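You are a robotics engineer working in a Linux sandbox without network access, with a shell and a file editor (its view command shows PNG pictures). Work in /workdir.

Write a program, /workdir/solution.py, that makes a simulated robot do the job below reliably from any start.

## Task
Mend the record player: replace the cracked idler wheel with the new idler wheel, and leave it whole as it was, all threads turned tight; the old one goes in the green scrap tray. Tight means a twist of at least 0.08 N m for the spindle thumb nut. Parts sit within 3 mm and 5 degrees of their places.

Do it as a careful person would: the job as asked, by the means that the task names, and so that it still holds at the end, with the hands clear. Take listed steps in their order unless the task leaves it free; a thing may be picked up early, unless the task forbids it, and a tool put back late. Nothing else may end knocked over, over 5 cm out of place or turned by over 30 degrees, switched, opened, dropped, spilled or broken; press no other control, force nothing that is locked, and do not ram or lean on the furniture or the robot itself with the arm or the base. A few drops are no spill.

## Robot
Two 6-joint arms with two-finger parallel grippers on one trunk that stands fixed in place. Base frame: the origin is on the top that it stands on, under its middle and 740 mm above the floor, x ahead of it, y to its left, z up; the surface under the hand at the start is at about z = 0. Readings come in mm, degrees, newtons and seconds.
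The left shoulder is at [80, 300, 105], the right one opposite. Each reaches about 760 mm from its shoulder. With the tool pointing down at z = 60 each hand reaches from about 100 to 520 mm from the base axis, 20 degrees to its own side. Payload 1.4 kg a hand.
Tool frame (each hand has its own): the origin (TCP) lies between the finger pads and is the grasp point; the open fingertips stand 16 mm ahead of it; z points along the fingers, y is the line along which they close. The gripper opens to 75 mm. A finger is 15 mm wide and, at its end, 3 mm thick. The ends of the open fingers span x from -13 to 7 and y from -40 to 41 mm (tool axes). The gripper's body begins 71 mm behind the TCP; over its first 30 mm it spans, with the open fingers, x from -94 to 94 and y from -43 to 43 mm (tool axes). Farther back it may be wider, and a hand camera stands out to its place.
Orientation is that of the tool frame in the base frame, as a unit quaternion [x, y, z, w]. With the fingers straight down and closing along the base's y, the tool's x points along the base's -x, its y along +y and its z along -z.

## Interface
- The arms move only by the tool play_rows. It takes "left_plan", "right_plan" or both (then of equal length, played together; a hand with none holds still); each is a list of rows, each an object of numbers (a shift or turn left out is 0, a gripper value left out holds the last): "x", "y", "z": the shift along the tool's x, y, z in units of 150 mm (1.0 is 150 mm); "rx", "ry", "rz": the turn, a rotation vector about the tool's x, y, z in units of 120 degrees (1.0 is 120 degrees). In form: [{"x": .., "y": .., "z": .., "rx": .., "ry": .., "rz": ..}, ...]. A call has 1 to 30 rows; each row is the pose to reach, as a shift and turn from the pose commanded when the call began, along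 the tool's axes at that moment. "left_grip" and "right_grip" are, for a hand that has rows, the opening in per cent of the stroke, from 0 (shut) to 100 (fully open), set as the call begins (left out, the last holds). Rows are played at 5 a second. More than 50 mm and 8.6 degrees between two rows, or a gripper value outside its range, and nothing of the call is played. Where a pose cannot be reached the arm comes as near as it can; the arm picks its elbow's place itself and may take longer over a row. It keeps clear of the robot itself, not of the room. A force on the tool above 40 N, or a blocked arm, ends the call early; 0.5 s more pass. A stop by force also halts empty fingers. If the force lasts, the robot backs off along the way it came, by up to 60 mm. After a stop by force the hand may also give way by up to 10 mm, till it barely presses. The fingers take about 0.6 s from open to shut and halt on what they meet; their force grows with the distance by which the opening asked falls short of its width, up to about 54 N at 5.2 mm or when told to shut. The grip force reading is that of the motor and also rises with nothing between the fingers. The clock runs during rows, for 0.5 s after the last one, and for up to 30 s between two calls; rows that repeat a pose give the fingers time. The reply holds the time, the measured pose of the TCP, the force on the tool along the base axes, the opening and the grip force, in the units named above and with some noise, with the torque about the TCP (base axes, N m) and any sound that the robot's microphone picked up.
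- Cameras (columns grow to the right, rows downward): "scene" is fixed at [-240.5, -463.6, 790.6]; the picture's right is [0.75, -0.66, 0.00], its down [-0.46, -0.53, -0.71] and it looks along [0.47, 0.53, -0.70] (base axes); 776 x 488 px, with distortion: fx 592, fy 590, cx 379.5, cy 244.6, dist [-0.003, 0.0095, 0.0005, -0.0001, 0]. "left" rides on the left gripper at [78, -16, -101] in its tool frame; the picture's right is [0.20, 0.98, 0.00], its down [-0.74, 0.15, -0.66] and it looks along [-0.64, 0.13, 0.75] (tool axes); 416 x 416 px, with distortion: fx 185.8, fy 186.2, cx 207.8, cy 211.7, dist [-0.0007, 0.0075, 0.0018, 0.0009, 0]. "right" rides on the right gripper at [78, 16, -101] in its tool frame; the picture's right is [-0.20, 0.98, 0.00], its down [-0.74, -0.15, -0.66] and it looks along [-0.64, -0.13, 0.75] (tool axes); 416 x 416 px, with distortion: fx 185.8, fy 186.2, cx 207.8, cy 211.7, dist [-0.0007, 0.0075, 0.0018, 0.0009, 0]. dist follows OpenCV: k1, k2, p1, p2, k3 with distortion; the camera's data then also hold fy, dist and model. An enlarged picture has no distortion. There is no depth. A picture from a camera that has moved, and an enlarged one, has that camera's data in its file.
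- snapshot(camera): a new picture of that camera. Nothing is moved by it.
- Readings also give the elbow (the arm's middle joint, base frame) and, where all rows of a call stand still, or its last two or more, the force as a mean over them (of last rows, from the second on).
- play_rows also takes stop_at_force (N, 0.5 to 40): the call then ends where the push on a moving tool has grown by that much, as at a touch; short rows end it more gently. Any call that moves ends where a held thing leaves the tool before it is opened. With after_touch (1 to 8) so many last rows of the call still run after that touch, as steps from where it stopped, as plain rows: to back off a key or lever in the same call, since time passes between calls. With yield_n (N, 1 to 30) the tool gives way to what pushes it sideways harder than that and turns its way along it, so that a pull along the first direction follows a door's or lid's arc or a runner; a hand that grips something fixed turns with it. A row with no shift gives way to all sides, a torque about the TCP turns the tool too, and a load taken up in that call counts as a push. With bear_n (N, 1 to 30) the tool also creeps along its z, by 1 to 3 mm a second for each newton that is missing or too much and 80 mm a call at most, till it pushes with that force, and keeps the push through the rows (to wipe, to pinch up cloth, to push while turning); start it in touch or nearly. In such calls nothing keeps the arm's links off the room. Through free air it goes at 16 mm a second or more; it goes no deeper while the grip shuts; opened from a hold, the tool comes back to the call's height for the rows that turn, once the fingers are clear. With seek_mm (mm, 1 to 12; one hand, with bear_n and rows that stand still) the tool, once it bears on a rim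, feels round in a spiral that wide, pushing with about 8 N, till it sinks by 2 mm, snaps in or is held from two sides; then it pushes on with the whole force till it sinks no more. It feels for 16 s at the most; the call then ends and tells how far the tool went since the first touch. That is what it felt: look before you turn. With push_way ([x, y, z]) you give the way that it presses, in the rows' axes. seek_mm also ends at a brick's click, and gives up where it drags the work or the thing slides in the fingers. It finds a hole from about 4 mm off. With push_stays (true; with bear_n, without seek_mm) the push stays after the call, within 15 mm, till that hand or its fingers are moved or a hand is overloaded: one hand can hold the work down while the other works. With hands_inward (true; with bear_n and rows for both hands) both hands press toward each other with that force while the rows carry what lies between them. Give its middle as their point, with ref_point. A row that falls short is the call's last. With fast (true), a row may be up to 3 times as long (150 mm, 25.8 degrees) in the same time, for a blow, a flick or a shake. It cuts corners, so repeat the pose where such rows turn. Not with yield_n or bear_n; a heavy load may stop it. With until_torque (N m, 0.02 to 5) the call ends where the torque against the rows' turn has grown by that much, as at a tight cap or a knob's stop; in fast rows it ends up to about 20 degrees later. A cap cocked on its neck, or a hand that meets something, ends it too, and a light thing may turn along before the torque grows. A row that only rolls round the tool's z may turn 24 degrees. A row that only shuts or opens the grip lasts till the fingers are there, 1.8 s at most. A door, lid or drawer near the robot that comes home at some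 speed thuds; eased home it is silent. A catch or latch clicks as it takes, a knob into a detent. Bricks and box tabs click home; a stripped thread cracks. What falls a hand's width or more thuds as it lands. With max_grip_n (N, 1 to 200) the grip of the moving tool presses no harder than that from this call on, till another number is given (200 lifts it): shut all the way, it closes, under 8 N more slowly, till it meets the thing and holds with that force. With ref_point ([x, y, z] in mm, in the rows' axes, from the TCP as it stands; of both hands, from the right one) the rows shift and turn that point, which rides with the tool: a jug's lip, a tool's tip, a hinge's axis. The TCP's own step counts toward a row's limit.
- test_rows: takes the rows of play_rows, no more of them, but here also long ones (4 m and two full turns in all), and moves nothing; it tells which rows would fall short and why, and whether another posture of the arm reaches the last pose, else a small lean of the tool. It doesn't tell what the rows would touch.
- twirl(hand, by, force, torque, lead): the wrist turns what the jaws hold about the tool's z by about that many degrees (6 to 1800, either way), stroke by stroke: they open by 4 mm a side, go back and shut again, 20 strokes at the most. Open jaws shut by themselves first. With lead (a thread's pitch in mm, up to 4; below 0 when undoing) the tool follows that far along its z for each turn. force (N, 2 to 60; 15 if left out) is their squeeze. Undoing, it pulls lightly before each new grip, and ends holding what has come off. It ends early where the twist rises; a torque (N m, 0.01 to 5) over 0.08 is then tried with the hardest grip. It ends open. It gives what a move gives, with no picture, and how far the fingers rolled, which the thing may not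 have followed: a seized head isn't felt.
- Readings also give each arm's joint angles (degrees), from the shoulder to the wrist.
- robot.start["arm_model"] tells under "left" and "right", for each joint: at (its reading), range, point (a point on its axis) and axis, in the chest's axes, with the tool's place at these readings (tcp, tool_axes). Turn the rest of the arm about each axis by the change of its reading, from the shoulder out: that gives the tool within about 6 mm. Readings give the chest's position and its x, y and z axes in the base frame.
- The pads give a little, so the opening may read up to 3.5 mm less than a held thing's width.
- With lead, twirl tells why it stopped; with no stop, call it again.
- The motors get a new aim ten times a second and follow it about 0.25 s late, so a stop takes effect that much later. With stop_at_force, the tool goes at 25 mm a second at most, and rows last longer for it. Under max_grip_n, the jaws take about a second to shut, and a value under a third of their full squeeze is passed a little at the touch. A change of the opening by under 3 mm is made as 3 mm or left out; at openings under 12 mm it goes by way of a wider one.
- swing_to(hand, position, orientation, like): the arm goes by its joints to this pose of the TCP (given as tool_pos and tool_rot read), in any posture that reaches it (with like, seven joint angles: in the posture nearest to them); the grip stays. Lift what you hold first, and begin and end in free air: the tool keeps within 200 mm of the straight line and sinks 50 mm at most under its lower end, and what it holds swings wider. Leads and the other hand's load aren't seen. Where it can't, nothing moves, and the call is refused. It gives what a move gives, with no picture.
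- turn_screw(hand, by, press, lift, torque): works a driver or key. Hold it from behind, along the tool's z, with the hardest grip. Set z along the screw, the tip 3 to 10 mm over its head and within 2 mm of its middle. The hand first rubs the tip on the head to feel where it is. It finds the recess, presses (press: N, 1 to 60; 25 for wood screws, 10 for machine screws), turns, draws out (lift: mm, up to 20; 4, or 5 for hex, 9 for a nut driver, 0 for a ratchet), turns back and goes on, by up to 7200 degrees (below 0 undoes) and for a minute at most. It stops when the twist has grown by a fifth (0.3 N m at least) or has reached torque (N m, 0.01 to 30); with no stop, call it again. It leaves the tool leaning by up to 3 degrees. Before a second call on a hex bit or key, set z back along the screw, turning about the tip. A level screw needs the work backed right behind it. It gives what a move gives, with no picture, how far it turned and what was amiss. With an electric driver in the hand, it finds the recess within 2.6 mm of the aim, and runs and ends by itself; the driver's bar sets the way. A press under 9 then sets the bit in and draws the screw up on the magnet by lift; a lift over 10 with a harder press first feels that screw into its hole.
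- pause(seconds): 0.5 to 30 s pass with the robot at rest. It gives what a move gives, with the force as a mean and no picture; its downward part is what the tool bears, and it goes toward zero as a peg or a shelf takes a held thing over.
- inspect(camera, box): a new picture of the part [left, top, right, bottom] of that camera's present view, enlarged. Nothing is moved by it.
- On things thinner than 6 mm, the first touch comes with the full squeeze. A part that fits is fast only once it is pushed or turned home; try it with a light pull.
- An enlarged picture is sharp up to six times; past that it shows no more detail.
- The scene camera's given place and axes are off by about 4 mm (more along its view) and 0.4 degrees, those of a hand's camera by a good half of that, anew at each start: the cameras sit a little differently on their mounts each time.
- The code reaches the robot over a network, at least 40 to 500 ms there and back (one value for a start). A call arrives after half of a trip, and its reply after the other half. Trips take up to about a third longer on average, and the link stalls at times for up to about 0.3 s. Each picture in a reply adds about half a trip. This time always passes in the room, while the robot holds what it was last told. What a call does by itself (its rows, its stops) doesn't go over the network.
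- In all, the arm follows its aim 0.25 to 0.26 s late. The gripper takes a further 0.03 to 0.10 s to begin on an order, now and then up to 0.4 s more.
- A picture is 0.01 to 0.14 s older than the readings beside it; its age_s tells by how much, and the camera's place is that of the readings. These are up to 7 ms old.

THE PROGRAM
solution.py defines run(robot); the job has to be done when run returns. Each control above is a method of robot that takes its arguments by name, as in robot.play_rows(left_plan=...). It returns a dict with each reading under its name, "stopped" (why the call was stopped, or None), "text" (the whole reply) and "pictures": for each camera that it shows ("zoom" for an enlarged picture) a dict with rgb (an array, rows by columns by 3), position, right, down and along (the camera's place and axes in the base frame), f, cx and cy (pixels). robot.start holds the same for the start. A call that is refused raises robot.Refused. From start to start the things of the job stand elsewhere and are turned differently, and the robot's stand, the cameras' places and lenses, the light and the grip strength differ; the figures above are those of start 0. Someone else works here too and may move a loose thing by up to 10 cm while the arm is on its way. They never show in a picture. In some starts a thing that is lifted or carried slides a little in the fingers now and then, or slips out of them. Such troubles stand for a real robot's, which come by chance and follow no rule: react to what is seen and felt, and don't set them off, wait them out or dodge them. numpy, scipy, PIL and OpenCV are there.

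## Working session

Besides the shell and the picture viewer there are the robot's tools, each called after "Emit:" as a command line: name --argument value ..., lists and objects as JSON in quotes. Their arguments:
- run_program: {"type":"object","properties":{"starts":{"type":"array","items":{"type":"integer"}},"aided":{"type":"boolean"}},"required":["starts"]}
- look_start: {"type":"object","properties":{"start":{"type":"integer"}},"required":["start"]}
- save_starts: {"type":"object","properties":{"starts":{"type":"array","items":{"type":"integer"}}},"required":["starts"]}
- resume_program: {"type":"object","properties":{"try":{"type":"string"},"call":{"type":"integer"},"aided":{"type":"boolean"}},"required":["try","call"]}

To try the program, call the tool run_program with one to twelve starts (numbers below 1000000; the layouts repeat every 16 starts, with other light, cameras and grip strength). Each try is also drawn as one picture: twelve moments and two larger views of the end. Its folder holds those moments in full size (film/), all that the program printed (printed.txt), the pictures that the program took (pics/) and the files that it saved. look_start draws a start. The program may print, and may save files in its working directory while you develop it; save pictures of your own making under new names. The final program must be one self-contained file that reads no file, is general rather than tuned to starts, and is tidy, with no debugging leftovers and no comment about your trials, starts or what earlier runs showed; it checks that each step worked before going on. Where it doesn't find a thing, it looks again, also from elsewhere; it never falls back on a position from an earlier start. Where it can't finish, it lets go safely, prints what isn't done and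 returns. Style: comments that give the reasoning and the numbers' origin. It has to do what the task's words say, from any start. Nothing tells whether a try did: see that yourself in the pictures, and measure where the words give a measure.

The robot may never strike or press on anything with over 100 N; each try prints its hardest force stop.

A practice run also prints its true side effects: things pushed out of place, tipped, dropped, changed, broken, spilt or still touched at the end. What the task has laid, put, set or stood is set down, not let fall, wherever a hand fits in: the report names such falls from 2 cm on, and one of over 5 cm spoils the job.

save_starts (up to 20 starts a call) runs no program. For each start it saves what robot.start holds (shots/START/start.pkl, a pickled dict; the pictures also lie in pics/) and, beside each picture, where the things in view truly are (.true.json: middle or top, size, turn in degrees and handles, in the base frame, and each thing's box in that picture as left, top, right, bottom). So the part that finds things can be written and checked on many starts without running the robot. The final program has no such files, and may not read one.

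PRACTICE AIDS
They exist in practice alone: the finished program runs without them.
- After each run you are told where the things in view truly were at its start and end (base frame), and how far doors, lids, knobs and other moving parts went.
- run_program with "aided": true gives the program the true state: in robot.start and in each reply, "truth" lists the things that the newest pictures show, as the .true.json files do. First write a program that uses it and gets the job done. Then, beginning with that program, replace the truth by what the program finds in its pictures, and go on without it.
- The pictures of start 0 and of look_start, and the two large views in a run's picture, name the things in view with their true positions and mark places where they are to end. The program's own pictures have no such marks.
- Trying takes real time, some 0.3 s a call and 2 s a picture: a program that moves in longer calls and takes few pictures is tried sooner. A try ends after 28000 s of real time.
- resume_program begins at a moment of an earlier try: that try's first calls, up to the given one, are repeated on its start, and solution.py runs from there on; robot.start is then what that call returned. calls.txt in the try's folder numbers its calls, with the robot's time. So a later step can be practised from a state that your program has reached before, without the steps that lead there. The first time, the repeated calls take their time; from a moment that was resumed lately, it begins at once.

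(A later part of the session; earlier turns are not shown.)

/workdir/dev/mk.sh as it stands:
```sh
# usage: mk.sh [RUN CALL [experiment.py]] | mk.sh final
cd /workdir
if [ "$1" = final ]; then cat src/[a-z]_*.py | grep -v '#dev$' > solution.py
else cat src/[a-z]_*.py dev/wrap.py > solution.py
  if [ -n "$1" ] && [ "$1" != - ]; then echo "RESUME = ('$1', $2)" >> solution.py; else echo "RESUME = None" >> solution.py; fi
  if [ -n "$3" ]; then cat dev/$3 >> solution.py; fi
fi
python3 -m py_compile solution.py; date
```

```bash
cd /workdir && wc src/* dev/wrap.py dev/mk.sh dev/ba.py && cat src/a_geometry.py src/b_vision.py
```

```text
  107   448  3436 src/a_geometry.py
  148  1030  7560 src/b_vision.py
  113   765  5464 src/c_things.py
  261  1591 12854 src/d_arm.py
  296  1987 16306 src/e_bench.py
  297  1337 12858 src/f_job.py
   45   300  2680 dev/wrap.py
    8    76   419 dev/mk.sh
   53   217  3438 dev/ba.py
 1328  7751 65015 total
"""Mend the record player: put the new idler wheel in and the cracked one into the scrap tray.

Order of work, from the leaflet: thumb nut off, platter off, idler clip off, wheels changed,
then clip, platter and nut back on.  The left hand does nut, platter and clip; the right hand,
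on whose side the new wheel and the tray stand, changes the wheels.

The arms' readings are millimetres and degrees off, so they only serve to get near.  Each grasp
and each fit is steered by the hand's own camera, which sees fingers, part and player at once.
Units are mm, degrees and newtons; a pose is a 4 x 4 matrix; a part's origin is the middle of
its underside.
"""
import cv2
import numpy as np
from scipy.optimize import least_squares
from scipy.spatial import ConvexHull
from scipy.spatial.transform import Rotation

inv = np.linalg.inv
norm = np.linalg.norm


class Trouble(Exception):
    """The job cannot go on."""


class Setback(Exception):
    """A step failed in a way that looking again and repeating it can mend."""


# ----------------------------------------------------------------------------- geometry

def twist(six):
    """The pose for a shift and a rotation vector."""
    pose = np.eye(4)
    pose[:3, :3] = Rotation.from_rotvec(np.array(six[3:], float), degrees=True).as_matrix()
    pose[:3, 3] = six[:3]
    return pose


def untwist(pose):
    return np.r_[pose[:3, 3], Rotation.from_matrix(pose[:3, :3]).as_rotvec(degrees=True)]


def frame(x=0, y=0, z=0, yaw=0):
    return twist([x, y, z, 0, 0, yaw])


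def from_axes(axes, position):
    pose = np.eye(4)
    pose[:3, :3] = Rotation.from_matrix(np.transpose(axes)).as_matrix()
    pose[:3, 3] = position
    return pose


def apply(pose, points):
    return np.asarray(points, float) @ pose[:3, :3].T + pose[:3, 3]


def bearing(vector):
    return np.degrees(np.arctan2(vector[1], vector[0]))


def wrap(angle):
    return (angle + 180) % 360 - 180


def slope(pose):
    """The angle between the pose's z and the vertical."""
    return np.degrees(np.arccos(np.clip(pose[2, 2], -1, 1)))


def ring(radius, z, angles, centre=(0, 0)):
    a = np.radians(angles)
    return np.c_[centre[0] + radius * np.cos(a), centre[1] + radius * np.sin(a), np.full(len(a), z)]


class Solid:
    """A convex body that can hide things from a camera or be in the hand's way."""

    def __init__(self, corners):
        self.corners = np.array(corners, float)
        self.planes = np.unique(ConvexHull(self.corners).equations.round(6), axis=0)

    @classmethod
    def box(cls, xs, ys, zs):
        return cls([(x, y, z) for x in xs for y in ys for z in zs])

    @classmethod
    def drum(cls, radius, zs, centre=(0, 0)):
        return cls(np.vstack([ring(radius, z, np.arange(0, 360, 18), centre) for z in zs]))

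    def moved(self, pose):
        return Solid(apply(pose, self.corners))

    def distance(self, points):
        """Negative inside; outside it errs on the short side."""
        return (points @ self.planes[:, :3].T + self.planes[:, 3]).max(-1)

    def hides(self, points, eye):
        start = points @ self.planes[:, :3].T + self.planes[:, 3]
        gain = self.planes[:, :3] @ eye + self.planes[:, 3] - start
        cross = -start / np.where(np.abs(gain) < 1e-9, 1e-9, gain)
        enters = np.where(gain <= -1e-9, cross, 0).max(1)
        leaves = np.where(gain > -1e-9, cross, 1).min(1)
        return np.maximum(enters, 0) < np.minimum(leaves, 1)


# ------------------------------------------------------------------------------- vision

# Mixes of red, green and blue that are higher inside an edge than outside it.
LIGHT = np.array([0.25, 0.6, 0.15])
DARK = -LIGHT
YELLOW = np.array([0.6, 0.4, -1.0])
NO_BLUE = np.array([0.0, 0.0, -1.0])
BROWN = np.array([1.0, -1.0, 0.0])
GREEN = np.array([-0.6, 1.0, -0.4])


class Picture:
    """A picture and its pinhole.  All that are measured in come from inspect, without distortion."""

    def __init__(self, shot):
        self.pose = from_axes([shot["right"], shot["down"], shot["along"]], shot["position"])
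        self.focal = np.array([shot["f"], shot.get("fy", shot["f"])])
        self.centre = np.array([shot["cx"], shot["cy"]]) - 0.5  # array indices name pixel middles
        self.size = np.array(shot["rgb"].shape[1::-1])
        self.image = cv2.GaussianBlur(shot["rgb"].astype(np.float32), (0, 0), 0.8)

    def pixels(self, points):
        return points[..., :2] / np.maximum(points[..., 2:], 1e-3) * self.focal + self.centre

    def shows(self, pixels):
        return ((pixels > 3) & (pixels < self.size - 4)).all(-1)

    def colours(self, pixels):
        at = np.clip(pixels, -9, 9999).astype(np.float32)
        return cv2.remap(self.image, at[..., 0], at[..., 1], cv2.INTER_LINEAR,
                         borderMode=cv2.BORDER_REPLICATE)


# An edge list has a row for each sample: point, direction along, direction outward, colour mix.

def arc(radius, z, mix, count, span=(0, 360), centre=(0, 0)):
    angles = span[0] + (np.arange(count) + 0.5) * (span[1] - span[0]) / count
    return np.stack([ring(radius, z, angles, centre), ring(1, 0, angles + 90), ring(1, 0, angles),
                     np.tile(mix, (count, 1))], 1)


def line(start, end, outward, mix, count):
    along = np.subtract(end, start)
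    points = start + along * ((np.arange(count) + 0.5) / count)[:, None]
    return np.stack(np.broadcast_arrays(points, along / norm(along), np.array(outward), mix), 1)


def silhouette(eye, bottom, top, mix, count, centre=(0, 0)):
    """Outline of an upright drum from above: near side of its foot, far side of its top.

    bottom and top are (radius, height); returns those two arcs."""
    away = eye[:2] - centre
    toward = bearing(away)
    half = np.degrees(np.arccos(min(1, bottom[0] / norm(away))))
    near = arc(*bottom, mix, int(count * half / 180), (toward - 0.85 * half, toward + 0.85 * half), centre)
    far = arc(*top, mix, count - len(near), (toward + 1.1 * half, toward + 360 - 1.1 * half), centre)
    return [near, far]


def match(picture, pose, edges, reach):
    """Looks across each edge, `reach` pixels either way, for a step in its colour mix.

    Returns where the steps are, the directions of search and a weight from their strength."""
    point, along, outward, mix = edges.transpose(1, 0, 2)
    pixel = picture.pixels(apply(pose, point))
    tangent = picture.pixels(apply(pose, point + 0.1 * along)) - pixel
    tangent /= norm(tangent, axis=1, keepdims=True) + 1e-12
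    normal = tangent[:, ::-1] * [-1, 1]
    out = picture.pixels(apply(pose, point + 0.1 * outward)) - pixel
    normal *= np.sign((out * normal).sum(1, keepdims=True))
    steps = np.arange(-reach - 1, reach + 1.01, 0.5)
    across = pixel[:, None] + steps[:, None] * normal[:, None]
    # Three parallel profiles average the grain out.
    profile = sum(picture.colours(across + side * tangent[:, None]) for side in (-1.5, 0, 1.5)) / 3
    profile = (profile * mix[:, None]).sum(2)
    drop, steps = profile[:, :-2] - profile[:, 2:], steps[1:-1]
    peak = np.zeros(drop.shape, bool)
    peak[:, 1:-1] = (drop[:, 1:-1] >= drop[:, :-2]) & (drop[:, 1:-1] > drop[:, 2:])
    best = (drop * peak * np.exp(-0.5 * (steps / (0.8 * reach)) ** 2)).argmax(1).clip(1, len(steps) - 2)
    rows = np.arange(len(best))
    before, top, after = (drop[rows, best + k] for k in (-1, 0, 1))
    shift = steps[best] + 0.25 * np.clip((before - after) / np.minimum(before - 2 * top + after, -1e-6), -1, 1)
    # A step of 2 grey levels stands out of the grain; from 10 on all steps are equally sure.
    weight = np.where(peak[rows, best] & (top > 2), np.minimum(top / 10, 1), 0)
    return pixel + shift[:, None] * normal, normal, weight


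def fit(picture, guess, outline, blockers, spread, reaches):
    """Refines a thing's pose in the camera's frame until its edges lie on those in the picture.

    outline(eye) lists the edges seen from a place, blockers are solids in the camera's frame,
    spread says how far each of the six coordinates may be from the guess, and reaches are the
    widths of search in turn.  Returns the pose and the share of the edges in view that it meets."""
    pose, stiffness = guess, np.diag(1 / np.square(spread))
    for reach in reaches:
        edges = np.vstack(outline(inv(pose)[:3, 3]))
        seen = apply(pose, edges[:, 0])
        in_view = (seen[:, 2] > 20) & picture.shows(picture.pixels(seen))
        for solid in blockers:
            in_view &= ~solid.hides(seen, np.zeros(3))
        edges = edges[in_view]
        if len(edges) < 20:
            return guess, 0.0
        found, normal, strength = match(picture, pose, edges, reach)

        def misses(trial):
            return ((picture.pixels(apply(trial, edges[:, 0])) - found) * normal).sum(1)

        for scale in (reach / 2, reach / 4, reach / 6, reach / 6):
            miss = misses(pose)
            change = np.stack([misses(pose @ twist(step)) - miss for step in 0.01 * np.eye(6)], 1) / 0.01
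            weight = strength / (1 + (miss / max(scale, 0.5)) ** 2) ** 2  # false matches fade out
            pull = change.T @ (weight * miss) + stiffness @ untwist(inv(guess) @ pose)
            pose = pose @ twist(-np.linalg.solve(change.T @ (change * weight[:, None]) + stiffness, pull))
    return pose, np.mean((np.abs(misses(pose)) < max(1.0, reach / 3)) & (strength > 0))


def scan(picture, view, thing, places, yaws=(0,)):
    """Coarse search: tries a thing at each place and yaw.  Returns the poses with their scores.

    view takes base points to the camera's frame.  The score, at most 1, is the mean contrast
    across the thing's marks, sampled inside and outside.  Taken between logarithms it depends on
    neither exposure nor colour cast; a ratio of e^0.4 = 1.5 counts in full."""
    def score(batch, yaw):
        point, _, outward = (thing.marks[:, :3] @ frame(yaw=yaw)[:3, :3].T).transpose(1, 0, 2)
        inside, outside = (picture.pixels(apply(view, batch[:, None] + point + side * thing.gap * outward))
                           for side in (-1, 1))
        ratio = np.log((picture.colours(inside) + 6) / (picture.colours(outside) + 6))
        contrast = np.clip((ratio * thing.marks[:, 3]).sum(2) / 0.4, -1, 1)
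        return (contrast * picture.shows(inside) * picture.shows(outside)).mean(1)

    batches = np.array_split(places, len(places) // 5000 + 1)
    scores = np.array([np.concatenate([score(batch, yaw) for batch in batches]) for yaw in yaws])
    best, turns = scores.max(0), np.asarray(yaws)[scores.argmax(0)]
    found = []
    while len(found) < 3 and best.max() > 0:
        k = best.argmax()
        found.append((frame(*places[k], turns[k]), best[k]))
        best = np.where(norm(places - places[k], axis=1) < 15, 0, best)
    return found


def grid(centre, half, pitch):
    """Places in a square round the centre, at its height."""
    steps = np.arange(-(half // pitch), half // pitch + 1) * pitch
    return np.array([(x, y, 0) for x in steps for y in steps]) + centre
```

```bash
cd /workdir && cat src/c_things.py src/d_arm.py
```

```text
# ------------------------------------------------------------------------ the things

# The player's frame has its origin on the bench under the spindle, and x toward the tone arm.
# All sizes here were measured in the hand cameras' pictures.
DECK_X, DECK_Y, DECK_Z = (-88.0, 152.0), (-99.5, 90.5), 57.8
SPINDLE, SPINDLE_TOP = (0.0, 0.0), 112.0
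POST, POST_TOP = (38.0, -38.0), 79.5  # the idler wheel's post
MOTOR = (14.6, -38.0)
KNOB = (-72.1, -81.7)

PLAYER_SOLIDS = [
    Solid.box((-93, 157), (-104.5, 95.5), (0, DECK_Z - 1)),  # case
    Solid.box((113, 139), (-92, 86), (80, 101)),             # tone arm
    Solid.box((110, 142), (52, 84), (57, 85)),               # its bearing
    Solid.drum(11, (57, 72), KNOB),
    Solid.drum(8.5, (57, 69.5), SPINDLE),
    Solid.drum(3.7, (69, SPINDLE_TOP), SPINDLE),
    Solid.drum(2.7, (57, POST_TOP), POST),
    Solid.drum(2.7, (59, 73), MOTOR),
]
TRAY_HALF, TRAY_FLOOR, TRAY_TOP = (50.0, 42.5), 4.0, 22.0

# What belongs to the robot's stand: the trunk's foot, each arm's foot and its plate.
ROBOT_SOLIDS = [Solid.drum(50, (0, 500), (-20, 0))] + [
    solid for y in (-300, 300) for solid in (Solid.drum(58, (0, 170), (60, y)),
                                             Solid.box((15, 105), (y - 105, y + 105), (0, 15)))]
BENCH_LEFT = 400.0  # the bench ends flush with the left arm's plate


def border(xs, ys, heights, mix, pitch):
    """The four sides of a rectangle, each at a height of its own: low x, high x, low y, high y."""
    (x0, x1), (y0, y1) = xs, ys
    sides = [((x0, y0 + 4), (x0, y1 - 4), (-1, 0, 0)), ((x1, y0 + 4), (x1, y1 - 4), (1, 0, 0)),
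             ((x0 + 4, y0), (x1 - 4, y0), (0, -1, 0)), ((x0 + 4, y1), (x1 - 4, y1), (0, 1, 0))]
    return [line(np.r_[a, z], np.r_[b, z], outward, mix, int(norm(np.subtract(a, b)) / pitch))
            for (a, b, outward), z in zip(sides, heights)]


def deck_outline(eye):
    return border(DECK_X, DECK_Y, [DECK_Z] * 4, LIGHT, 4) + [
        arc(7.1, 58.2, DARK, 24, (60, 300), MOTOR),
        *silhouette(eye, (9, DECK_Z), (9, 70), NO_BLUE, 36, SPINDLE)]


def tray_outline(eye):
    """From above, a wall that faces the camera ends at the bench, the others at the rim."""
    a, b = TRAY_HALF
    facing = eye[0] < -a, eye[0] > a, eye[1] < -b, eye[1] > b
    return border((-a, a), (-b, b), np.where(facing, 0, TRAY_TOP), GREEN, 3)


def nut_outline(eye):
    # Brass mirrors its surroundings, so its brightness is anything; but it never holds blue.
    return silhouette(eye, (12.1, 0.6), (11.7, 11), NO_BLUE, 72)


def clip_outline(eye):
    return silhouette(eye, (6.8, 0.5), (6.5, 9.6), YELLOW, 60) + [arc(2.7, 10, -YELLOW, 20)]


def platter_outline(eye):
    return [arc(75.3, 26, DARK, 120), *silhouette(eye, (19, 26), (18.5, 39), LIGHT, 72)]


def wheel_outline(disc_mix):
    return lambda eye: [arc(15, 8, disc_mix, 72), *silhouette(eye, (19.8, 0.4), (19.7, 7.6), DARK, 48)]


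class Thing:
    """Something to be found: outline is for the fine fit, marks and gap for the coarse scan."""

    def __init__(self, name, radius, outline, marks, gap, solids):
        self.name, self.radius, self.outline, self.solids = name, radius, outline, solids
        self.marks, self.gap = np.vstack(marks), gap
        self.pose = None  # in the base frame, as last seen; None while unknown or in a hand


class Part(Thing):
    """A round part with a bore, which goes on a pin of the player."""

    def __init__(self, name, outline, marks, gap, drums, *, side, width, tips, squeeze, lean, pin, seat, entry):
        # The solids stay a little inside the true shape, so that they do not hide its own edges.
        super().__init__(name, drums[0][0], outline, marks, gap,
                         [Solid.drum(radius - 0.9, (low + 0.7, high - 0.7)) for radius, low, high in drums])
        self.height = drums[-1][2]
        self.side = side        # the hand that handles it
        self.width = width      # of what the fingers close on
        self.tips = tips        # height of the fingertips over its underside
        self.squeeze = squeeze  # N
        self.lean = lean        # of the hand from the vertical; it spares the wrist's pitch joint
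        self.pin = pin
        self.seat = seat        # its height when it is home
        self.entry = entry      # its height when the bore's mouth meets the pin's tip
        self.seated = False


def make_parts():
    wheel = dict(drums=[(20, 0, 8), (6, 7, 10)], side="right", width=40, tips=1.5, squeeze=40, lean=10,
                 pin=POST, seat=61.0, entry=POST_TOP)
    return (
        Part("thumb nut", nut_outline, [arc(13, 6, YELLOW, 16)], 6, [(12.5, 0, 11)], side="left", width=25,
             tips=3.5, squeeze=25, lean=0, pin=SPINDLE, seat=103.0, entry=SPINDLE_TOP),
        # The platter's bore begins 8 mm above its rim.
        Part("platter", platter_outline, [arc(21, 34, LIGHT, 16), arc(76, 26, DARK, 24)], 8,
             [(78.5, 0, 26), (19, 25, 40)], side="left", width=38, tips=29.5, squeeze=60, lean=6,
             pin=SPINDLE, seat=62.0, entry=SPINDLE_TOP - 8),
        Part("idler clip", clip_outline, [arc(8.5, 5, YELLOW, 16)], 4, [(7, 0, 10)], side="left", width=14,
             tips=2.5, squeeze=60, lean=0, pin=POST, seat=71.5, entry=POST_TOP),
        Part("cracked wheel", wheel_outline(BROWN), [arc(15, 8, BROWN, 24)], 3, **wheel),
        Part("new wheel", wheel_outline(LIGHT), [arc(14.7, 8, LIGHT, 24), arc(20.5, 6, DARK, 16)], 2.8, **wheel),
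    )


# ------------------------------------------------------------------------------ the arms

JOINTS = [0, 1, 3, 4, 5, 6]  # of the seven readings, the third is no joint of this arm
# Friction holds each joint until its command is this far ahead; gravity adds a little bias.
FRICTION = np.array([0.35, 0.9, 0.8, 0.55, 0.65, 0.55])
BIAS = np.array([0, -0.1, -0.2, 0, 0, 0])
STROKE = 75.0    # the fingers' full opening
FINGERTIP = 17.0  # how far ahead of the TCP the fingertips touch

# Corners of the finger's edges that the hand camera sees: x, y from the inner face, z.
FINGER_EDGES = [
    ((6.04, 0.06, 15.14), (-5.7, -0.15, 13.96), (0, -1, 0), 8),
    ((-5.7, -0.15, 13.96), (-30.89, 0.74, -15.01), (0, -1, 0), 24),
    ((6.69, 2.79, 15.8), (6.72, 7.74, -12.19), (0, 1, 0), 16),
    ((6.72, 7.74, -12.19), (6.83, 15.1, -30.02), (0, 1, 0), 14),
]


def finger_outline(width):
    edges = []
    for side in (-1, 1):
        for start, end, outward, count in FINGER_EDGES:
            a, b, mirror = np.add(start, (0, width / 2, 0)), np.add(end, (0, width / 2, 0)), np.array([1, side, 1])
            edges.append(line((a + 0.12 * (b - a)) * mirror, (b + 0.12 * (a - b)) * mirror,
                              outward * mirror, DARK, count))
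    return edges


def finger_section(z):
    """The finger is a wedge that widens toward -x: its least x and its thickness at this z."""
    return -6 - 0.87 * (FINGERTIP - z), np.interp(-z, (-FINGERTIP, 12, 30, 71), (3, 8, 15, 30))


def hand_solids(width):
    fingers = [Solid([(x, side * (width / 2 + y), z) for z in (FINGERTIP, -71) for least, thick in [finger_section(z)]
                      for x in (least, 7.5) for y in (0, thick)]) for side in (-1, 1)]
    return fingers + [Solid.box((-94, 8), (-52, 52), (-150, -58))]


def hand_points(width):
    """Points all over fingers, body and camera, close enough for the spindle not to slip between."""
    points = [(x, y, z) for x in np.linspace(-94, 104, 12) for y in np.linspace(-43, 43, 5) for z in (-71, -125)]
    for z in np.linspace(FINGERTIP, -71, 16):
        least, thick = finger_section(z)
        points += [(x, side * (width / 2 + y), z) for side in (-1, 1) for y in (0, thick)
                   for x in np.linspace(least, 7, int((7 - least) / 7) + 2)]
    return np.array(points)


def hand_frame(yaw, lean):
    """Fingers down, leaning toward `yaw`, which is also the way that the camera looks."""
    return frame(yaw=yaw) @ twist([0, 0, 0, 0, 180 - lean, 0])


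def raised(pose, by):
    return frame(z=by) @ pose


class Arm:
    """One arm, driven joint by joint, since friction and the readings' errors sit in the joints.

    joints are the readings, aim the command, and offset what the camera says that the readings
    lack.  The poses that it takes and gives are true ones, as far as that is known."""

    def __init__(self, robot, side):
        self.robot, self.side = robot, side
        model, chest = robot.start["arm_model"][side], np.array(robot.start["chest position"]).round()
        self.zero, self.range = np.array(model["at"])[JOINTS], np.array(model["range"])[JOINTS]
        self.axes = np.array(model["axis"])[JOINTS]
        self.axes /= norm(self.axes, axis=1, keepdims=True)
        self.pivots = np.array(model["point"])[JOINTS] + chest
        self.tool = from_axes(model["tool_axes"], model["tcp"] + chest)
        self.home = frame(260, self.pivots[0, 1], 150) @ hand_frame(0, 0)
        self.offset, self.trim = np.zeros(6), np.zeros(6)
        self.part = self.hold = None  # what it holds, and that part's pose in the tool's frame
        self.take(robot.start)
        self.aim = self.joints
        self.lens = Picture(robot.start["pictures"][side])
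        self.mount = inv(self.lens.pose) @ self.forward(self.joints)[0]  # the tool, seen from the camera

    # ---- kinematics

    def forward(self, joints):
        """The tool's pose, and its shift and turn for a degree of each joint."""
        pose, axes, pivots = np.eye(4), [], []
        turns = Rotation.from_rotvec(self.axes * (joints - self.zero)[:, None], degrees=True).as_matrix()
        for axis, pivot, turn in zip(self.axes, self.pivots, turns):
            axes.append(pose[:3, :3] @ axis)
            pivots.append(apply(pose, pivot))
            pose = pose @ np.block([[turn, (pivot - turn @ pivot)[:, None]], [np.zeros(3), 1]])
        pose = pose @ self.tool
        return pose, np.vstack([np.radians(np.cross(axes, pose[:3, 3] - pivots)).T, np.transpose(axes)])

    @staticmethod
    def gap(pose, goal):
        """Shift and turn from a pose to a goal, along the base's axes."""
        return np.r_[goal[:3, 3] - pose[:3, 3], untwist(goal @ inv(pose))[3:]]

    def solve(self, goal, joints, limited=True):
        """The readings that give this pose.  Where a joint runs out, the hand leans instead."""
        low, high = self.range[:, 0] + 1, self.range[:, 1] - 1
        for _ in range(30):
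            pose, jacobian = self.forward(joints + self.offset)
            gap = self.gap(pose, goal)
            step = np.linalg.solve(jacobian.T @ jacobian + 1e-4 * np.eye(6), jacobian.T @ gap)
            stuck = limited & (((joints >= high) & (step > 0)) | ((joints <= low) & (step < 0)))
            if stuck.any():
                jacobian = jacobian * ~stuck
                step = np.linalg.solve(jacobian.T @ jacobian + 1e-4 * np.eye(6), jacobian.T @ gap)
            joints = joints + step * min(1, 15 / max(abs(step).max(), 1e-9))
            joints = joints.clip(low, high) if limited else joints
            if abs(step).max() < 1e-3:
                break
        return joints

    def reaches(self, goal):
        usual = self.zero + [-self.outward(goal), 0, 0, 0, 0, 0]
        gap = self.gap(self.forward(self.solve(goal, usual) + self.offset)[0], goal)
        return norm(gap[:3]) < 2 and norm(gap[3:]) < 3

    def outward(self, pose):
        """The bearing of a place from the arm's foot: the yaw at which the wrist is not rolled."""
        return bearing(pose[:3, 3] - self.pivots[0])

    def roll(self, pose):
        return wrap(bearing(pose[:3, 1]) - 90 - self.outward(pose))

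    @property
    def pose(self):
        return self.forward(self.joints + self.offset)[0]

    @property
    def view(self):
        """Takes base points to the camera's frame."""
        return self.mount @ inv(self.pose)

    def is_really_at(self, pose):
        self.offset = self.offset + self.solve(pose, self.joints, limited=False) - self.joints

    # ---- readings

    def take(self, reply):
        self.reply, self.width = reply, reply[self.side + "_gripper_width"]
        # The angles are rounded to 0.1 degrees; the tool's pose, read with them, fills that in.
        joints = np.array(reply[self.side + "_joint angles"])[JOINTS]
        read = from_axes(Rotation.from_quat(reply[self.side + "_tool_rot"]).as_matrix().T,
                         reply[self.side + "_tool_pos"])
        pose, jacobian = self.forward(joints)
        noise = np.array([0.15] * 3 + [0.05] * 3)
        self.joints = joints + np.linalg.lstsq(np.vstack([jacobian / noise[:, None], np.eye(6) / 0.035]),
                                               np.r_[self.gap(pose, read) / noise, np.zeros(6)], rcond=None)[0]

    def picture(self, around=None, radius=0):
        """The camera's whole view, or enlarged to `radius` mm round a point of the base frame."""
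        box = np.r_[0, 0, self.lens.size]
        if around is not None:
            point = apply(self.view, around)
            half = np.clip(radius * self.lens.focal[0] / max(point[2], 50), self.lens.size[0] / 12, 150)
            middle = self.lens.pixels(point).clip(half, self.lens.size - half)
            box = np.r_[middle - half, middle + half]
        return Picture(self.robot.inspect(camera=self.side, box=box.tolist())["pictures"]["zoom"])

    def calibrate(self):
        """The camera sits a few mm off its given place; the open fingers show where it really is."""
        picture = self.picture(apply(self.pose, (-4, 0, -4)), 66)
        mount, share = fit(picture, self.mount, lambda eye: finger_outline(self.width), [],
                           (3, 3, 3, 0.3, 0.3, 0.3), (20, 14, 10, 6, 4, 3, 3))
        if share > 0.6:
            self.mount = mount
        return share > 0.6

    # ---- motion

    def swing(self, pose):
        """An absolute move, which also makes the command known."""
        self.aim = self.solve(pose, self.joints)
        goal = self.forward(self.aim)[0]
        self.take(self.robot.swing_to(hand=self.side, position=goal[:3, 3].tolist(),
                                      orientation=Rotation.from_matrix(goal[:3, :3]).as_quat().tolist()))

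    def play(self, aims, opening=None, **options):
        """Commands these joint angles, a row each.  Returns why it stopped early, if it did."""
        longest = np.array([45, 8]) * (2.9 if options.get("fast") else 1)
        rows, last = [], self.aim
        for aim in aims:
            aim = aim.clip(self.range[:, 0] + 0.1, self.range[:, 1] - 0.1)
            step = self.gap(self.forward(last)[0], self.forward(aim)[0])
            count = int(max(norm(step.reshape(2, 3), axis=1) / longest)) + 1
            rows += list(np.linspace(last, aim, count + 1)[1:])
            last = aim
        if opening is not None:
            options[self.side + "_grip"] = float(np.clip(100 * opening / STROKE, 0, 100))
        for first in range(0, len(rows), 30):
            begin, chunk = inv(self.forward(self.aim)[0]), rows[first:first + 30]
            plan = [dict(zip(("x", "y", "z", "rx", "ry", "rz"),
                             (untwist(begin @ self.forward(aim)[0]) / ([150] * 3 + [120] * 3)).tolist()))
                    for aim in chunk]
            self.take(self.robot.play_rows(**{self.side + "_plan": plan}, **options))
            stopped = self.reply["stopped"]
            self.aim = self.joints if stopped else chunk[-1]  # a stop sets the command to the reading
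            if self.part and self.width < self.part.width - 5:
                raise Setback(f"the {self.part.name} slipped out of the fingers")
            if stopped:
                return stopped
        return None

    def between(self, start, end, step, turn=7):
        """Poses from one to another.  The way curves round the arm's foot, and so keeps off it."""
        foot = self.pivots[0] * [1, 1, 0]
        ends = np.array([[norm((pose[:3, 3] - foot)[:2]), self.outward(pose), pose[2, 3], self.roll(pose)]
                         for pose in (start, end)])

        def upright(radius, outward, z, roll):
            return frame(*foot, outward) @ frame(radius, 0, z, roll)

        first = inv(upright(*ends[0])) @ start
        lean = untwist(inv(first) @ inv(upright(*ends[1])) @ end)
        change = ends[1] - ends[0]
        count = int(max(norm(end[:3, 3] - start[:3, 3]) / step, abs(change[1] + change[3]) / turn, norm(lean) / 5)) + 1
        return [upright(*(ends[0] + t * change)) @ first @ twist(t * lean) for t in np.arange(1, count + 1) / count]

    def aims_through(self, poses, step=25, turn=7):
        """Commands for a path.  Each joint is told more by what friction will take from it."""
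        wanted = resting = self.joints
        ahead, start, aims = (self.aim - self.joints - self.trim - BIAS).clip(-FRICTION, FRICTION), self.pose, []
        for end in poses:
            for pose in self.between(start, end, step, turn):
                wanted = self.solve(pose, wanted)
                moves = np.abs(wanted - resting) > 0.08
                ahead = np.where(moves, FRICTION * np.sign(wanted - resting), ahead)
                resting = np.where(moves, wanted, resting)
                aims.append(wanted + ahead + BIAS + self.trim)
            start = end
        return aims

    def move(self, *poses, step=25, **options):
        aims = self.aims_through(poses, step)
        stopped = self.play(aims + aims[-1:], **options)  # the repeated row lets it come to rest
        if stopped:
            raise Setback(stopped)

    def approach(self, goal):
        """Comes down on the goal from just above it, and learns how the load makes the arm sag.

        A small correction sticks and then jumps; a fresh run from above ends within about 0.7 mm."""
        above = [raised(goal, 8)] if self.pose[2, 3] < goal[2, 3] + 6 else []
        self.move(*above, goal, step=5)
        self.trim = (self.trim + 0.4 * (self.solve(goal, self.joints) - self.joints)).clip(-1.5, 1.5)

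    def relax(self):
        """Takes out the force with which the hand presses."""
        self.play([self.joints + BIAS + self.trim] * 2)

    def shut(self, force):
        self.play([self.aim], opening=0, max_grip_n=force)

    def open(self, width):
        self.part, self.trim = None, np.zeros(6)
        self.play([self.aim], opening=width)
```

```bash
cd /workdir && cat src/e_bench.py
```

```text
# ------------------------------------------------------------- what is where on the bench

GOOD_FIT = 0.6  # a right fit meets 80 to 100 % of the edges in view, a wrong one under half
LOOK_HEIGHT = 155  # of the TCP: the fingers clear the player, and the wrist is still upright
# Places to look from when a thing is not where it was, for each hand.
TOURS = {"left": [(240, 90), (250, 230), (270, 330), (160, 130), (330, 40), (200, -20), (380, 220)],
         "right": [(160, -170), (260, -170), (90, -120), (210, -30), (220, 60), (330, -100), (270, -290)]}


class Bench:
    """Keeps track of the player, its parts and the tray, and looks for them."""

    def __init__(self, robot):
        self.robot = robot
        self.arms = {side: Arm(robot, side) for side in ("left", "right")}
        self.nut, self.platter, self.clip, self.old_wheel, self.new_wheel = self.parts = make_parts()
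        for part in self.parts[:4]:
            part.seated = True
        self.player = Thing("record player", 190, self.player_outline,
                            border(DECK_X, DECK_Y, [DECK_Z] * 4, LIGHT, 12), 7, PLAYER_SOLIDS)
        a, b = TRAY_HALF
        walls = [Solid.box((x - 1, x + 1), (1 - b, b - 1), (1, TRAY_TOP - 1)) for x in (2 - a, a - 2)] + \
                [Solid.box((1 - a, a - 1), (y - 1, y + 1), (1, TRAY_TOP - 1)) for y in (2 - b, b - 2)]
        self.tray = Thing("scrap tray", 66, tray_outline, border((-a, a), (-b, b), [12] * 4, GREEN, 10), 11, walls)

    # ---- the model

    def player_outline(self, eye):
        edges = deck_outline(eye)
        for part in (self.platter, self.old_wheel, self.new_wheel):
            if part.seated:
                place = np.array([*part.pin, part.seat])
                shift = np.vstack([place, np.zeros((3, 3))])
                edges += [arcs + shift for arcs in part.outline(eye - place)]
        return edges

    def on_pin(self, part, height, yaw=0):
        return self.player.pose @ frame(*part.pin, height, yaw - bearing(self.player.pose[:3, 0]))

    def place_player(self, pose):
        """What is on the player goes along with it."""
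        for part in self.parts:
            if self.player.pose is None:
                part.pose = pose @ frame(*part.pin, part.seat) if part.seated else None
            elif part.pose is not None and part.pose[2, 3] > DECK_Z - 10:
                part.pose = pose @ inv(self.player.pose) @ part.pose
        self.player.pose = pose

    def solids(self, but=None):
        return [solid.moved(thing.pose) for thing in (self.player, self.tray, *self.parts)
                if thing.pose is not None and thing is not but for solid in thing.solids]

    def blockers(self, arm, but=None):
        """All that can hide an edge from a hand's camera, in that camera's frame."""
        in_hand = hand_solids(max(arm.width, arm.part.width) if arm.part else arm.width)
        if arm.part and arm.part is not but:
            in_hand += [solid.moved(arm.hold) for solid in arm.part.solids]
        return [solid.moved(arm.mount) for solid in in_hand] + [solid.moved(arm.view) for solid in self.solids(but)]

    def resting_places(self, thing, places):
        """These places, each at the height of the surface that is there."""
        places = places * [1, 1, 0]
        if not isinstance(thing, Part):
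            return places
        if thing is self.platter and self.player.pose is None:
            return places + [0, 0, thing.seat]
        tops = [(self.player, DECK_X, DECK_Y, DECK_Z)]
        if self.tray.pose is not None:
            tops.append((self.tray, (-TRAY_HALF[0], TRAY_HALF[0]), (-TRAY_HALF[1], TRAY_HALF[1]), TRAY_FLOOR))
        for support, xs, ys, z in tops:
            x, y, _ = apply(inv(support.pose), places).T
            places[(x > xs[0]) & (x < xs[1]) & (y > ys[0]) & (y < ys[1]), 2] = z
        for part, radius, top in ((self.old_wheel, 20, 8), (self.new_wheel, 20, 8), (self.platter, 78, 26),
                                  (self.platter, 19, 40)):
            if part is not thing and part.pose is not None:
                over = norm(places[:, :2] - part.pose[:2, 3], axis=1) < radius
                places[over, 2] = np.maximum(places[over, 2], part.pose[2, 3] + top)
        return places

    # ---- moving about

    def clearance(self, arm, poses, opening, but=None):
        """How near the hand and its load come to anything."""
        points = hand_points(opening)
        if arm.part:
            underside = [ring(radius, 0, np.linspace(0, 360, int(radius) + 2))
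                         for radius in np.arange(arm.part.radius, 0, -6)]
            points = np.vstack([points, apply(arm.hold, np.vstack(underside))])
        points = np.vstack([apply(pose, points) for pose in poses])
        # What lies wholly below the hand is what it works on, not something in its way.
        return min((solid.distance(points).min() for solid in self.solids(but) + ROBOT_SOLIDS
                    if solid.corners[:, 2].max() > points[:, 2].min() - 2), default=np.inf)

    def best_turn(self, arm, pose_for, opening, but=None):
        """Of the poses pose_for(yaw), the one with room enough that rolls the wrist least."""
        outward, best, best_score = arm.outward(pose_for(0)), None, -np.inf
        for roll in sorted(range(-105, 106, 15), key=abs):
            pose = pose_for(outward + roll)
            score = min(self.clearance(arm, [pose, raised(pose, 25)], opening, but), 12) - abs(roll) / 60
            if score > best_score and arm.reaches(pose):
                best, best_score = pose, score
        return best

    def travel(self, arm, goal, opening=None):
        """Goes to a pose in free air, no higher than needed, so that a slip is a short fall."""
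        start, width = arm.pose, max(arm.width, opening or 0)
        for height in np.r_[np.arange(max(start[2, 3], goal[2, 3]), 170, 8), 172]:
            corners = [raised(pose, height - pose[2, 3]) for pose in (start, goal)]
            way = corners[:1] + arm.between(*corners, step=12)
            if self.clearance(arm, [raised(pose, -8) for pose in way], width) > 3:
                break
        corners = [corner for corner, end in zip(corners, (start, goal)) if abs(corner[2, 3] - end[2, 3]) > 1]
        arm.move(*corners, goal, opening=opening)

    def look_from(self, arm, place):
        """Takes the camera over a place; False if the arm cannot."""
        lean = 10 if norm((place - arm.pivots[0])[:2]) > 340 else 0
        pose = self.best_turn(arm, lambda yaw: frame(*place[:2], LOOK_HEIGHT - 2 * lean) @ hand_frame(yaw, 2 * lean),
                              STROKE)
        if pose is not None:
            self.travel(arm, pose, None if arm.part else STROKE)
        return pose is not None

    # ---- seeing

    def fit_player(self, arm, picture, pose, rough):
        """The player's pose in the camera's frame, or None."""
        guess = arm.view @ pose
        blockers = self.blockers(arm) if self.player.pose is not None else self.blockers(arm) + [
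            solid.moved(guess) for solid in PLAYER_SOLIDS + [s.moved(frame(z=self.platter.seat)) for s in self.platter.solids]]
        spread = (15, 15, 15, 4, 4, 4) if rough else (3, 3, 3, 0.7, 0.7, 0.7)
        # A wide search can catch on the wrong one of parallel edges, so a narrow one competes.
        seen, share = max((fit(picture, guess, self.player.outline, blockers, spread, reaches)
                           for reaches in ((16, 12, 8, 5, 3, 3), (8, 5, 3, 3), (4, 3, 2.5))), key=lambda found: found[1])
        LOG("  player", arm.side, "share %.2f" % share, untwist(inv(arm.pose) @ pose @ inv(seen) @ arm.mount), pic=picture, T=seen, mount=arm.mount, w=arm.width, state=[p.seated for p in self.parts], held=arm.part and arm.part.name, hold=arm.hold) #dev
        return seen if share > GOOD_FIT else None

    def sight_player(self, arm):
        """Searches the camera's view for the player; returns its pose in the camera's frame."""
        picture, view = arm.picture(), arm.view
        below = arm.pose[:3, 3] * [1, 1, 0]
        if self.platter.seated:
            hubs = scan(picture, view, self.platter, grid(below + [0, 0, self.platter.seat], 160, 4))
            searches = [(grid(hub[:3, 3] * [1, 1, 0], 16, 4), range(0, 360, 4)) for hub, _ in hubs]
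        else:
            searches = [(grid(below, 160, 5), bearing(self.player.pose[:3, 0]) + np.arange(-40, 41, 4))]
        last = self.player.pose
        for places, yaws in searches:
            for pose, _ in scan(picture, view, self.player, places, yaws)[:2]:
                if last is not None:
                    self.place_player(pose)
                seen = self.fit_player(arm, picture, pose, rough=True)
                if last is not None:
                    self.place_player(last)
                if seen is not None:
                    return seen
        return None

    def find_player(self, arm):
        """Returns the tool's true pose in the player's frame, from wherever that was found."""
        for place in self.lookouts(self.platter if self.player.pose is None else self.player, arm):
            if self.look_from(arm, place):
                seen = self.sight_player(arm)
                if seen is not None:
                    return inv(seen) @ arm.mount
        raise Trouble("the record player is not to be found")

    def survey(self, arm):
        """Finds the player and, from three turns of the wrist, tells its place from the arm's errors."""
        looks = []

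        def misfit(unknown):
            player = frame(unknown[6], unknown[7], 0, unknown[8])
            gaps = [arm.gap(arm.forward(joints + unknown[:6])[0], player @ tool) for joints, tool in looks]
            # A look is good to 1 mm and 0.4 degrees; the joints are off by some 2 degrees.
            return np.r_[np.ravel(gaps / np.array([1] * 3 + [0.4] * 3)), unknown[:6] / 2]

        for roll in (None, 70, -70):
            if roll is None:
                tool = self.find_player(arm)
            else:
                over = self.on_pin(self.nut, LOOK_HEIGHT)
                self.travel(arm, over @ hand_frame(arm.outward(over) + roll, 0))
                seen = self.fit_player(arm, arm.picture(), self.player.pose, rough=True)
                if seen is None:
                    raise Setback("the record player is no longer where it was")
                tool = inv(seen) @ arm.mount
            looks.append((arm.joints, tool))
            rough = arm.pose @ inv(tool)
            unknown = least_squares(misfit, np.r_[arm.offset, rough[:2, 3], bearing(rough[:3, 0])]).x
            self.place_player(frame(unknown[6], unknown[7], 0, unknown[8]))
            arm.is_really_at(self.player.pose @ tool)
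            LOG("survey", unknown) #dev

    def regain_player(self, arm):
        """For an arm that has not seen the player yet, or has lost it."""
        tool = self.find_player(arm)
        pose = arm.pose @ inv(tool)
        moved = untwist(inv(self.player.pose) @ pose)
        # Up to 35 mm and 8 degrees may be the arm's own error; beyond that the player was moved.
        if norm(moved[:2]) > 35 or abs(moved[5]) > 8:
            self.place_player(frame(*pose[:2, 3], 0, bearing(pose[:3, 0])))
        arm.is_really_at(self.player.pose @ tool)

    def look(self, arm):
        """Corrects the arm's pose by the player.  Returns the picture."""
        picture = arm.picture()
        seen = self.fit_player(arm, picture, self.player.pose, rough=False)
        if seen is None:
            arm.oriented = False
            raise Setback("the record player is not where it was")
        arm.is_really_at(self.player.pose @ inv(seen) @ arm.mount)
        return picture

    def measure(self, arm, thing, guess, spread, search):
        """Fits a thing in an enlarged picture, within `search` mm of a guess.  Its pose, or None."""
        picture = arm.picture(apply(guess, (0, 0, 5)), thing.radius + search + 4)
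        pixel_mm = apply(arm.view, guess[:3, 3])[2] / picture.focal[0]
        blockers = self.blockers(arm, but=thing)
        starts = [guess]
        for pose, _ in scan(picture, arm.view, thing, grid(guess[:3, 3], search, max(1, thing.gap / 4)),
                            [bearing(guess[:3, 0])])[:1]:
            starts.append(frame(*(pose - guess)[:3, 3]) @ guess)
        reaches = np.maximum(np.array([3, 2, 1, 0.5, 0.4]) / pixel_mm, 3)
        seen, share = max((fit(picture, arm.view @ start, thing.outline, blockers, spread, reaches)
                           for start in starts), key=lambda found: found[1])
        pose = inv(arm.view) @ seen
        LOG("  measure", thing.name, "share %.2f" % share, arm.gap(guess, pose), pic=picture, T=seen, mount=arm.mount, w=arm.width, name=thing.name, view=arm.view, held=arm.part is thing) #dev
        return pose if share > GOOD_FIT else None

    def locate(self, arm, thing, search=12):
        """Measures a resting thing anew.  False if it is not there."""
        on_player = thing.pose[2, 3] > DECK_Z - 10
        if on_player:
            self.look(arm)
        # Next to the player its height is known; on the bench the arm's error adds to it.
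        spread = (10, 10, 0.2, 0.1, 0.1, 0.01) if on_player else (10, 10, 1.5, 0.3, 0.3, 0.01)
        if thing is self.tray:
            spread = (10, 10, 1.5, 0.3, 0.3, 10)
        pose = self.measure(arm, thing, thing.pose, spread, search)
        if pose is not None:
            thing.pose = frame(*pose[:3, 3], bearing(pose[:3, 0]))
        return pose is not None

    def check_hold(self, arm):
        """Measures how the part now lies in the fingers, where it may have slid."""
        part = arm.part
        pose = self.measure(arm, part, arm.pose @ arm.hold, (1, 1, 1, 1, 1, 0.01), 8)
        if pose is not None:
            arm.hold = inv(arm.pose) @ pose
            LOG("  hold", (inv(arm.hold))[:3, 3], "slope %.1f" % slope(pose)) #dev
        return pose is not None

    def scene_guesses(self, thing):
        """Where the fixed camera sees something like it."""
        lens = Picture(self.robot.start["pictures"]["scene"])
        places = grid((220, 0, 0), 400, max(2.5, thing.gap / 2))
        places = places[(places[:, 0] > -40) & (places[:, 0] < 460)]
        pixels = lens.pixels(apply(inv(lens.pose), places))
        box = np.r_[pixels.min(0).clip(0), np.minimum(pixels.max(0), lens.size)]
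        picture = Picture(self.robot.inspect(camera="scene", box=box.tolist())["pictures"]["zoom"])
        found = scan(picture, inv(picture.pose), thing, self.resting_places(thing, places), self.yaws_of(thing))
        LOG("  scene", thing.name, [(p[:3, 3].round(), round(float(s), 2)) for p, s in found]) #dev
        return [pose[:3, 3] for pose, score in found if score > 0.4]

    def yaws_of(self, thing):
        if thing is self.tray:
            return range(0, 180, 15)
        if thing is self.player:
            return bearing(thing.pose[:3, 0]) + np.arange(-40, 41, 8)
        return [0 if thing.pose is None else bearing(thing.pose[:3, 0])]

    def lookouts(self, thing, arm):
        """Places to look from: where it last was, where the fixed camera has it, then all about."""
        if thing.pose is not None:
            yield thing.pose[:3, 3]
        yield from self.scene_guesses(thing)
        yield from (np.array([x, y, 0]) for x, y in TOURS[arm.side])

    def find(self, arm, thing):
        """Searches for a loose thing until a close look confirms it."""
        for place in self.lookouts(thing, arm):
            if not self.look_from(arm, place):
                continue
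            places = self.resting_places(thing, grid(place, 140, max(1.5, thing.gap / 2)))
            found = scan(arm.picture(), arm.view, thing, places, self.yaws_of(thing))
            LOG("  find", thing.name, place, [(p[:3, 3].round(), round(float(s), 2)) for p, s in found]) #dev
            for guess, score in found:
                spread = (10, 10, 3, 0.5, 0.5, 10 if thing is self.tray else 0.01)
                pose = self.measure(arm, thing, guess, spread, 6) if score > 0.35 else None
                if pose is not None:
                    thing.pose = frame(*pose[:2, 3], guess[2, 3], bearing(pose[:3, 0]))
                    return
        raise Trouble(f"the {thing.name} is not to be found")
```

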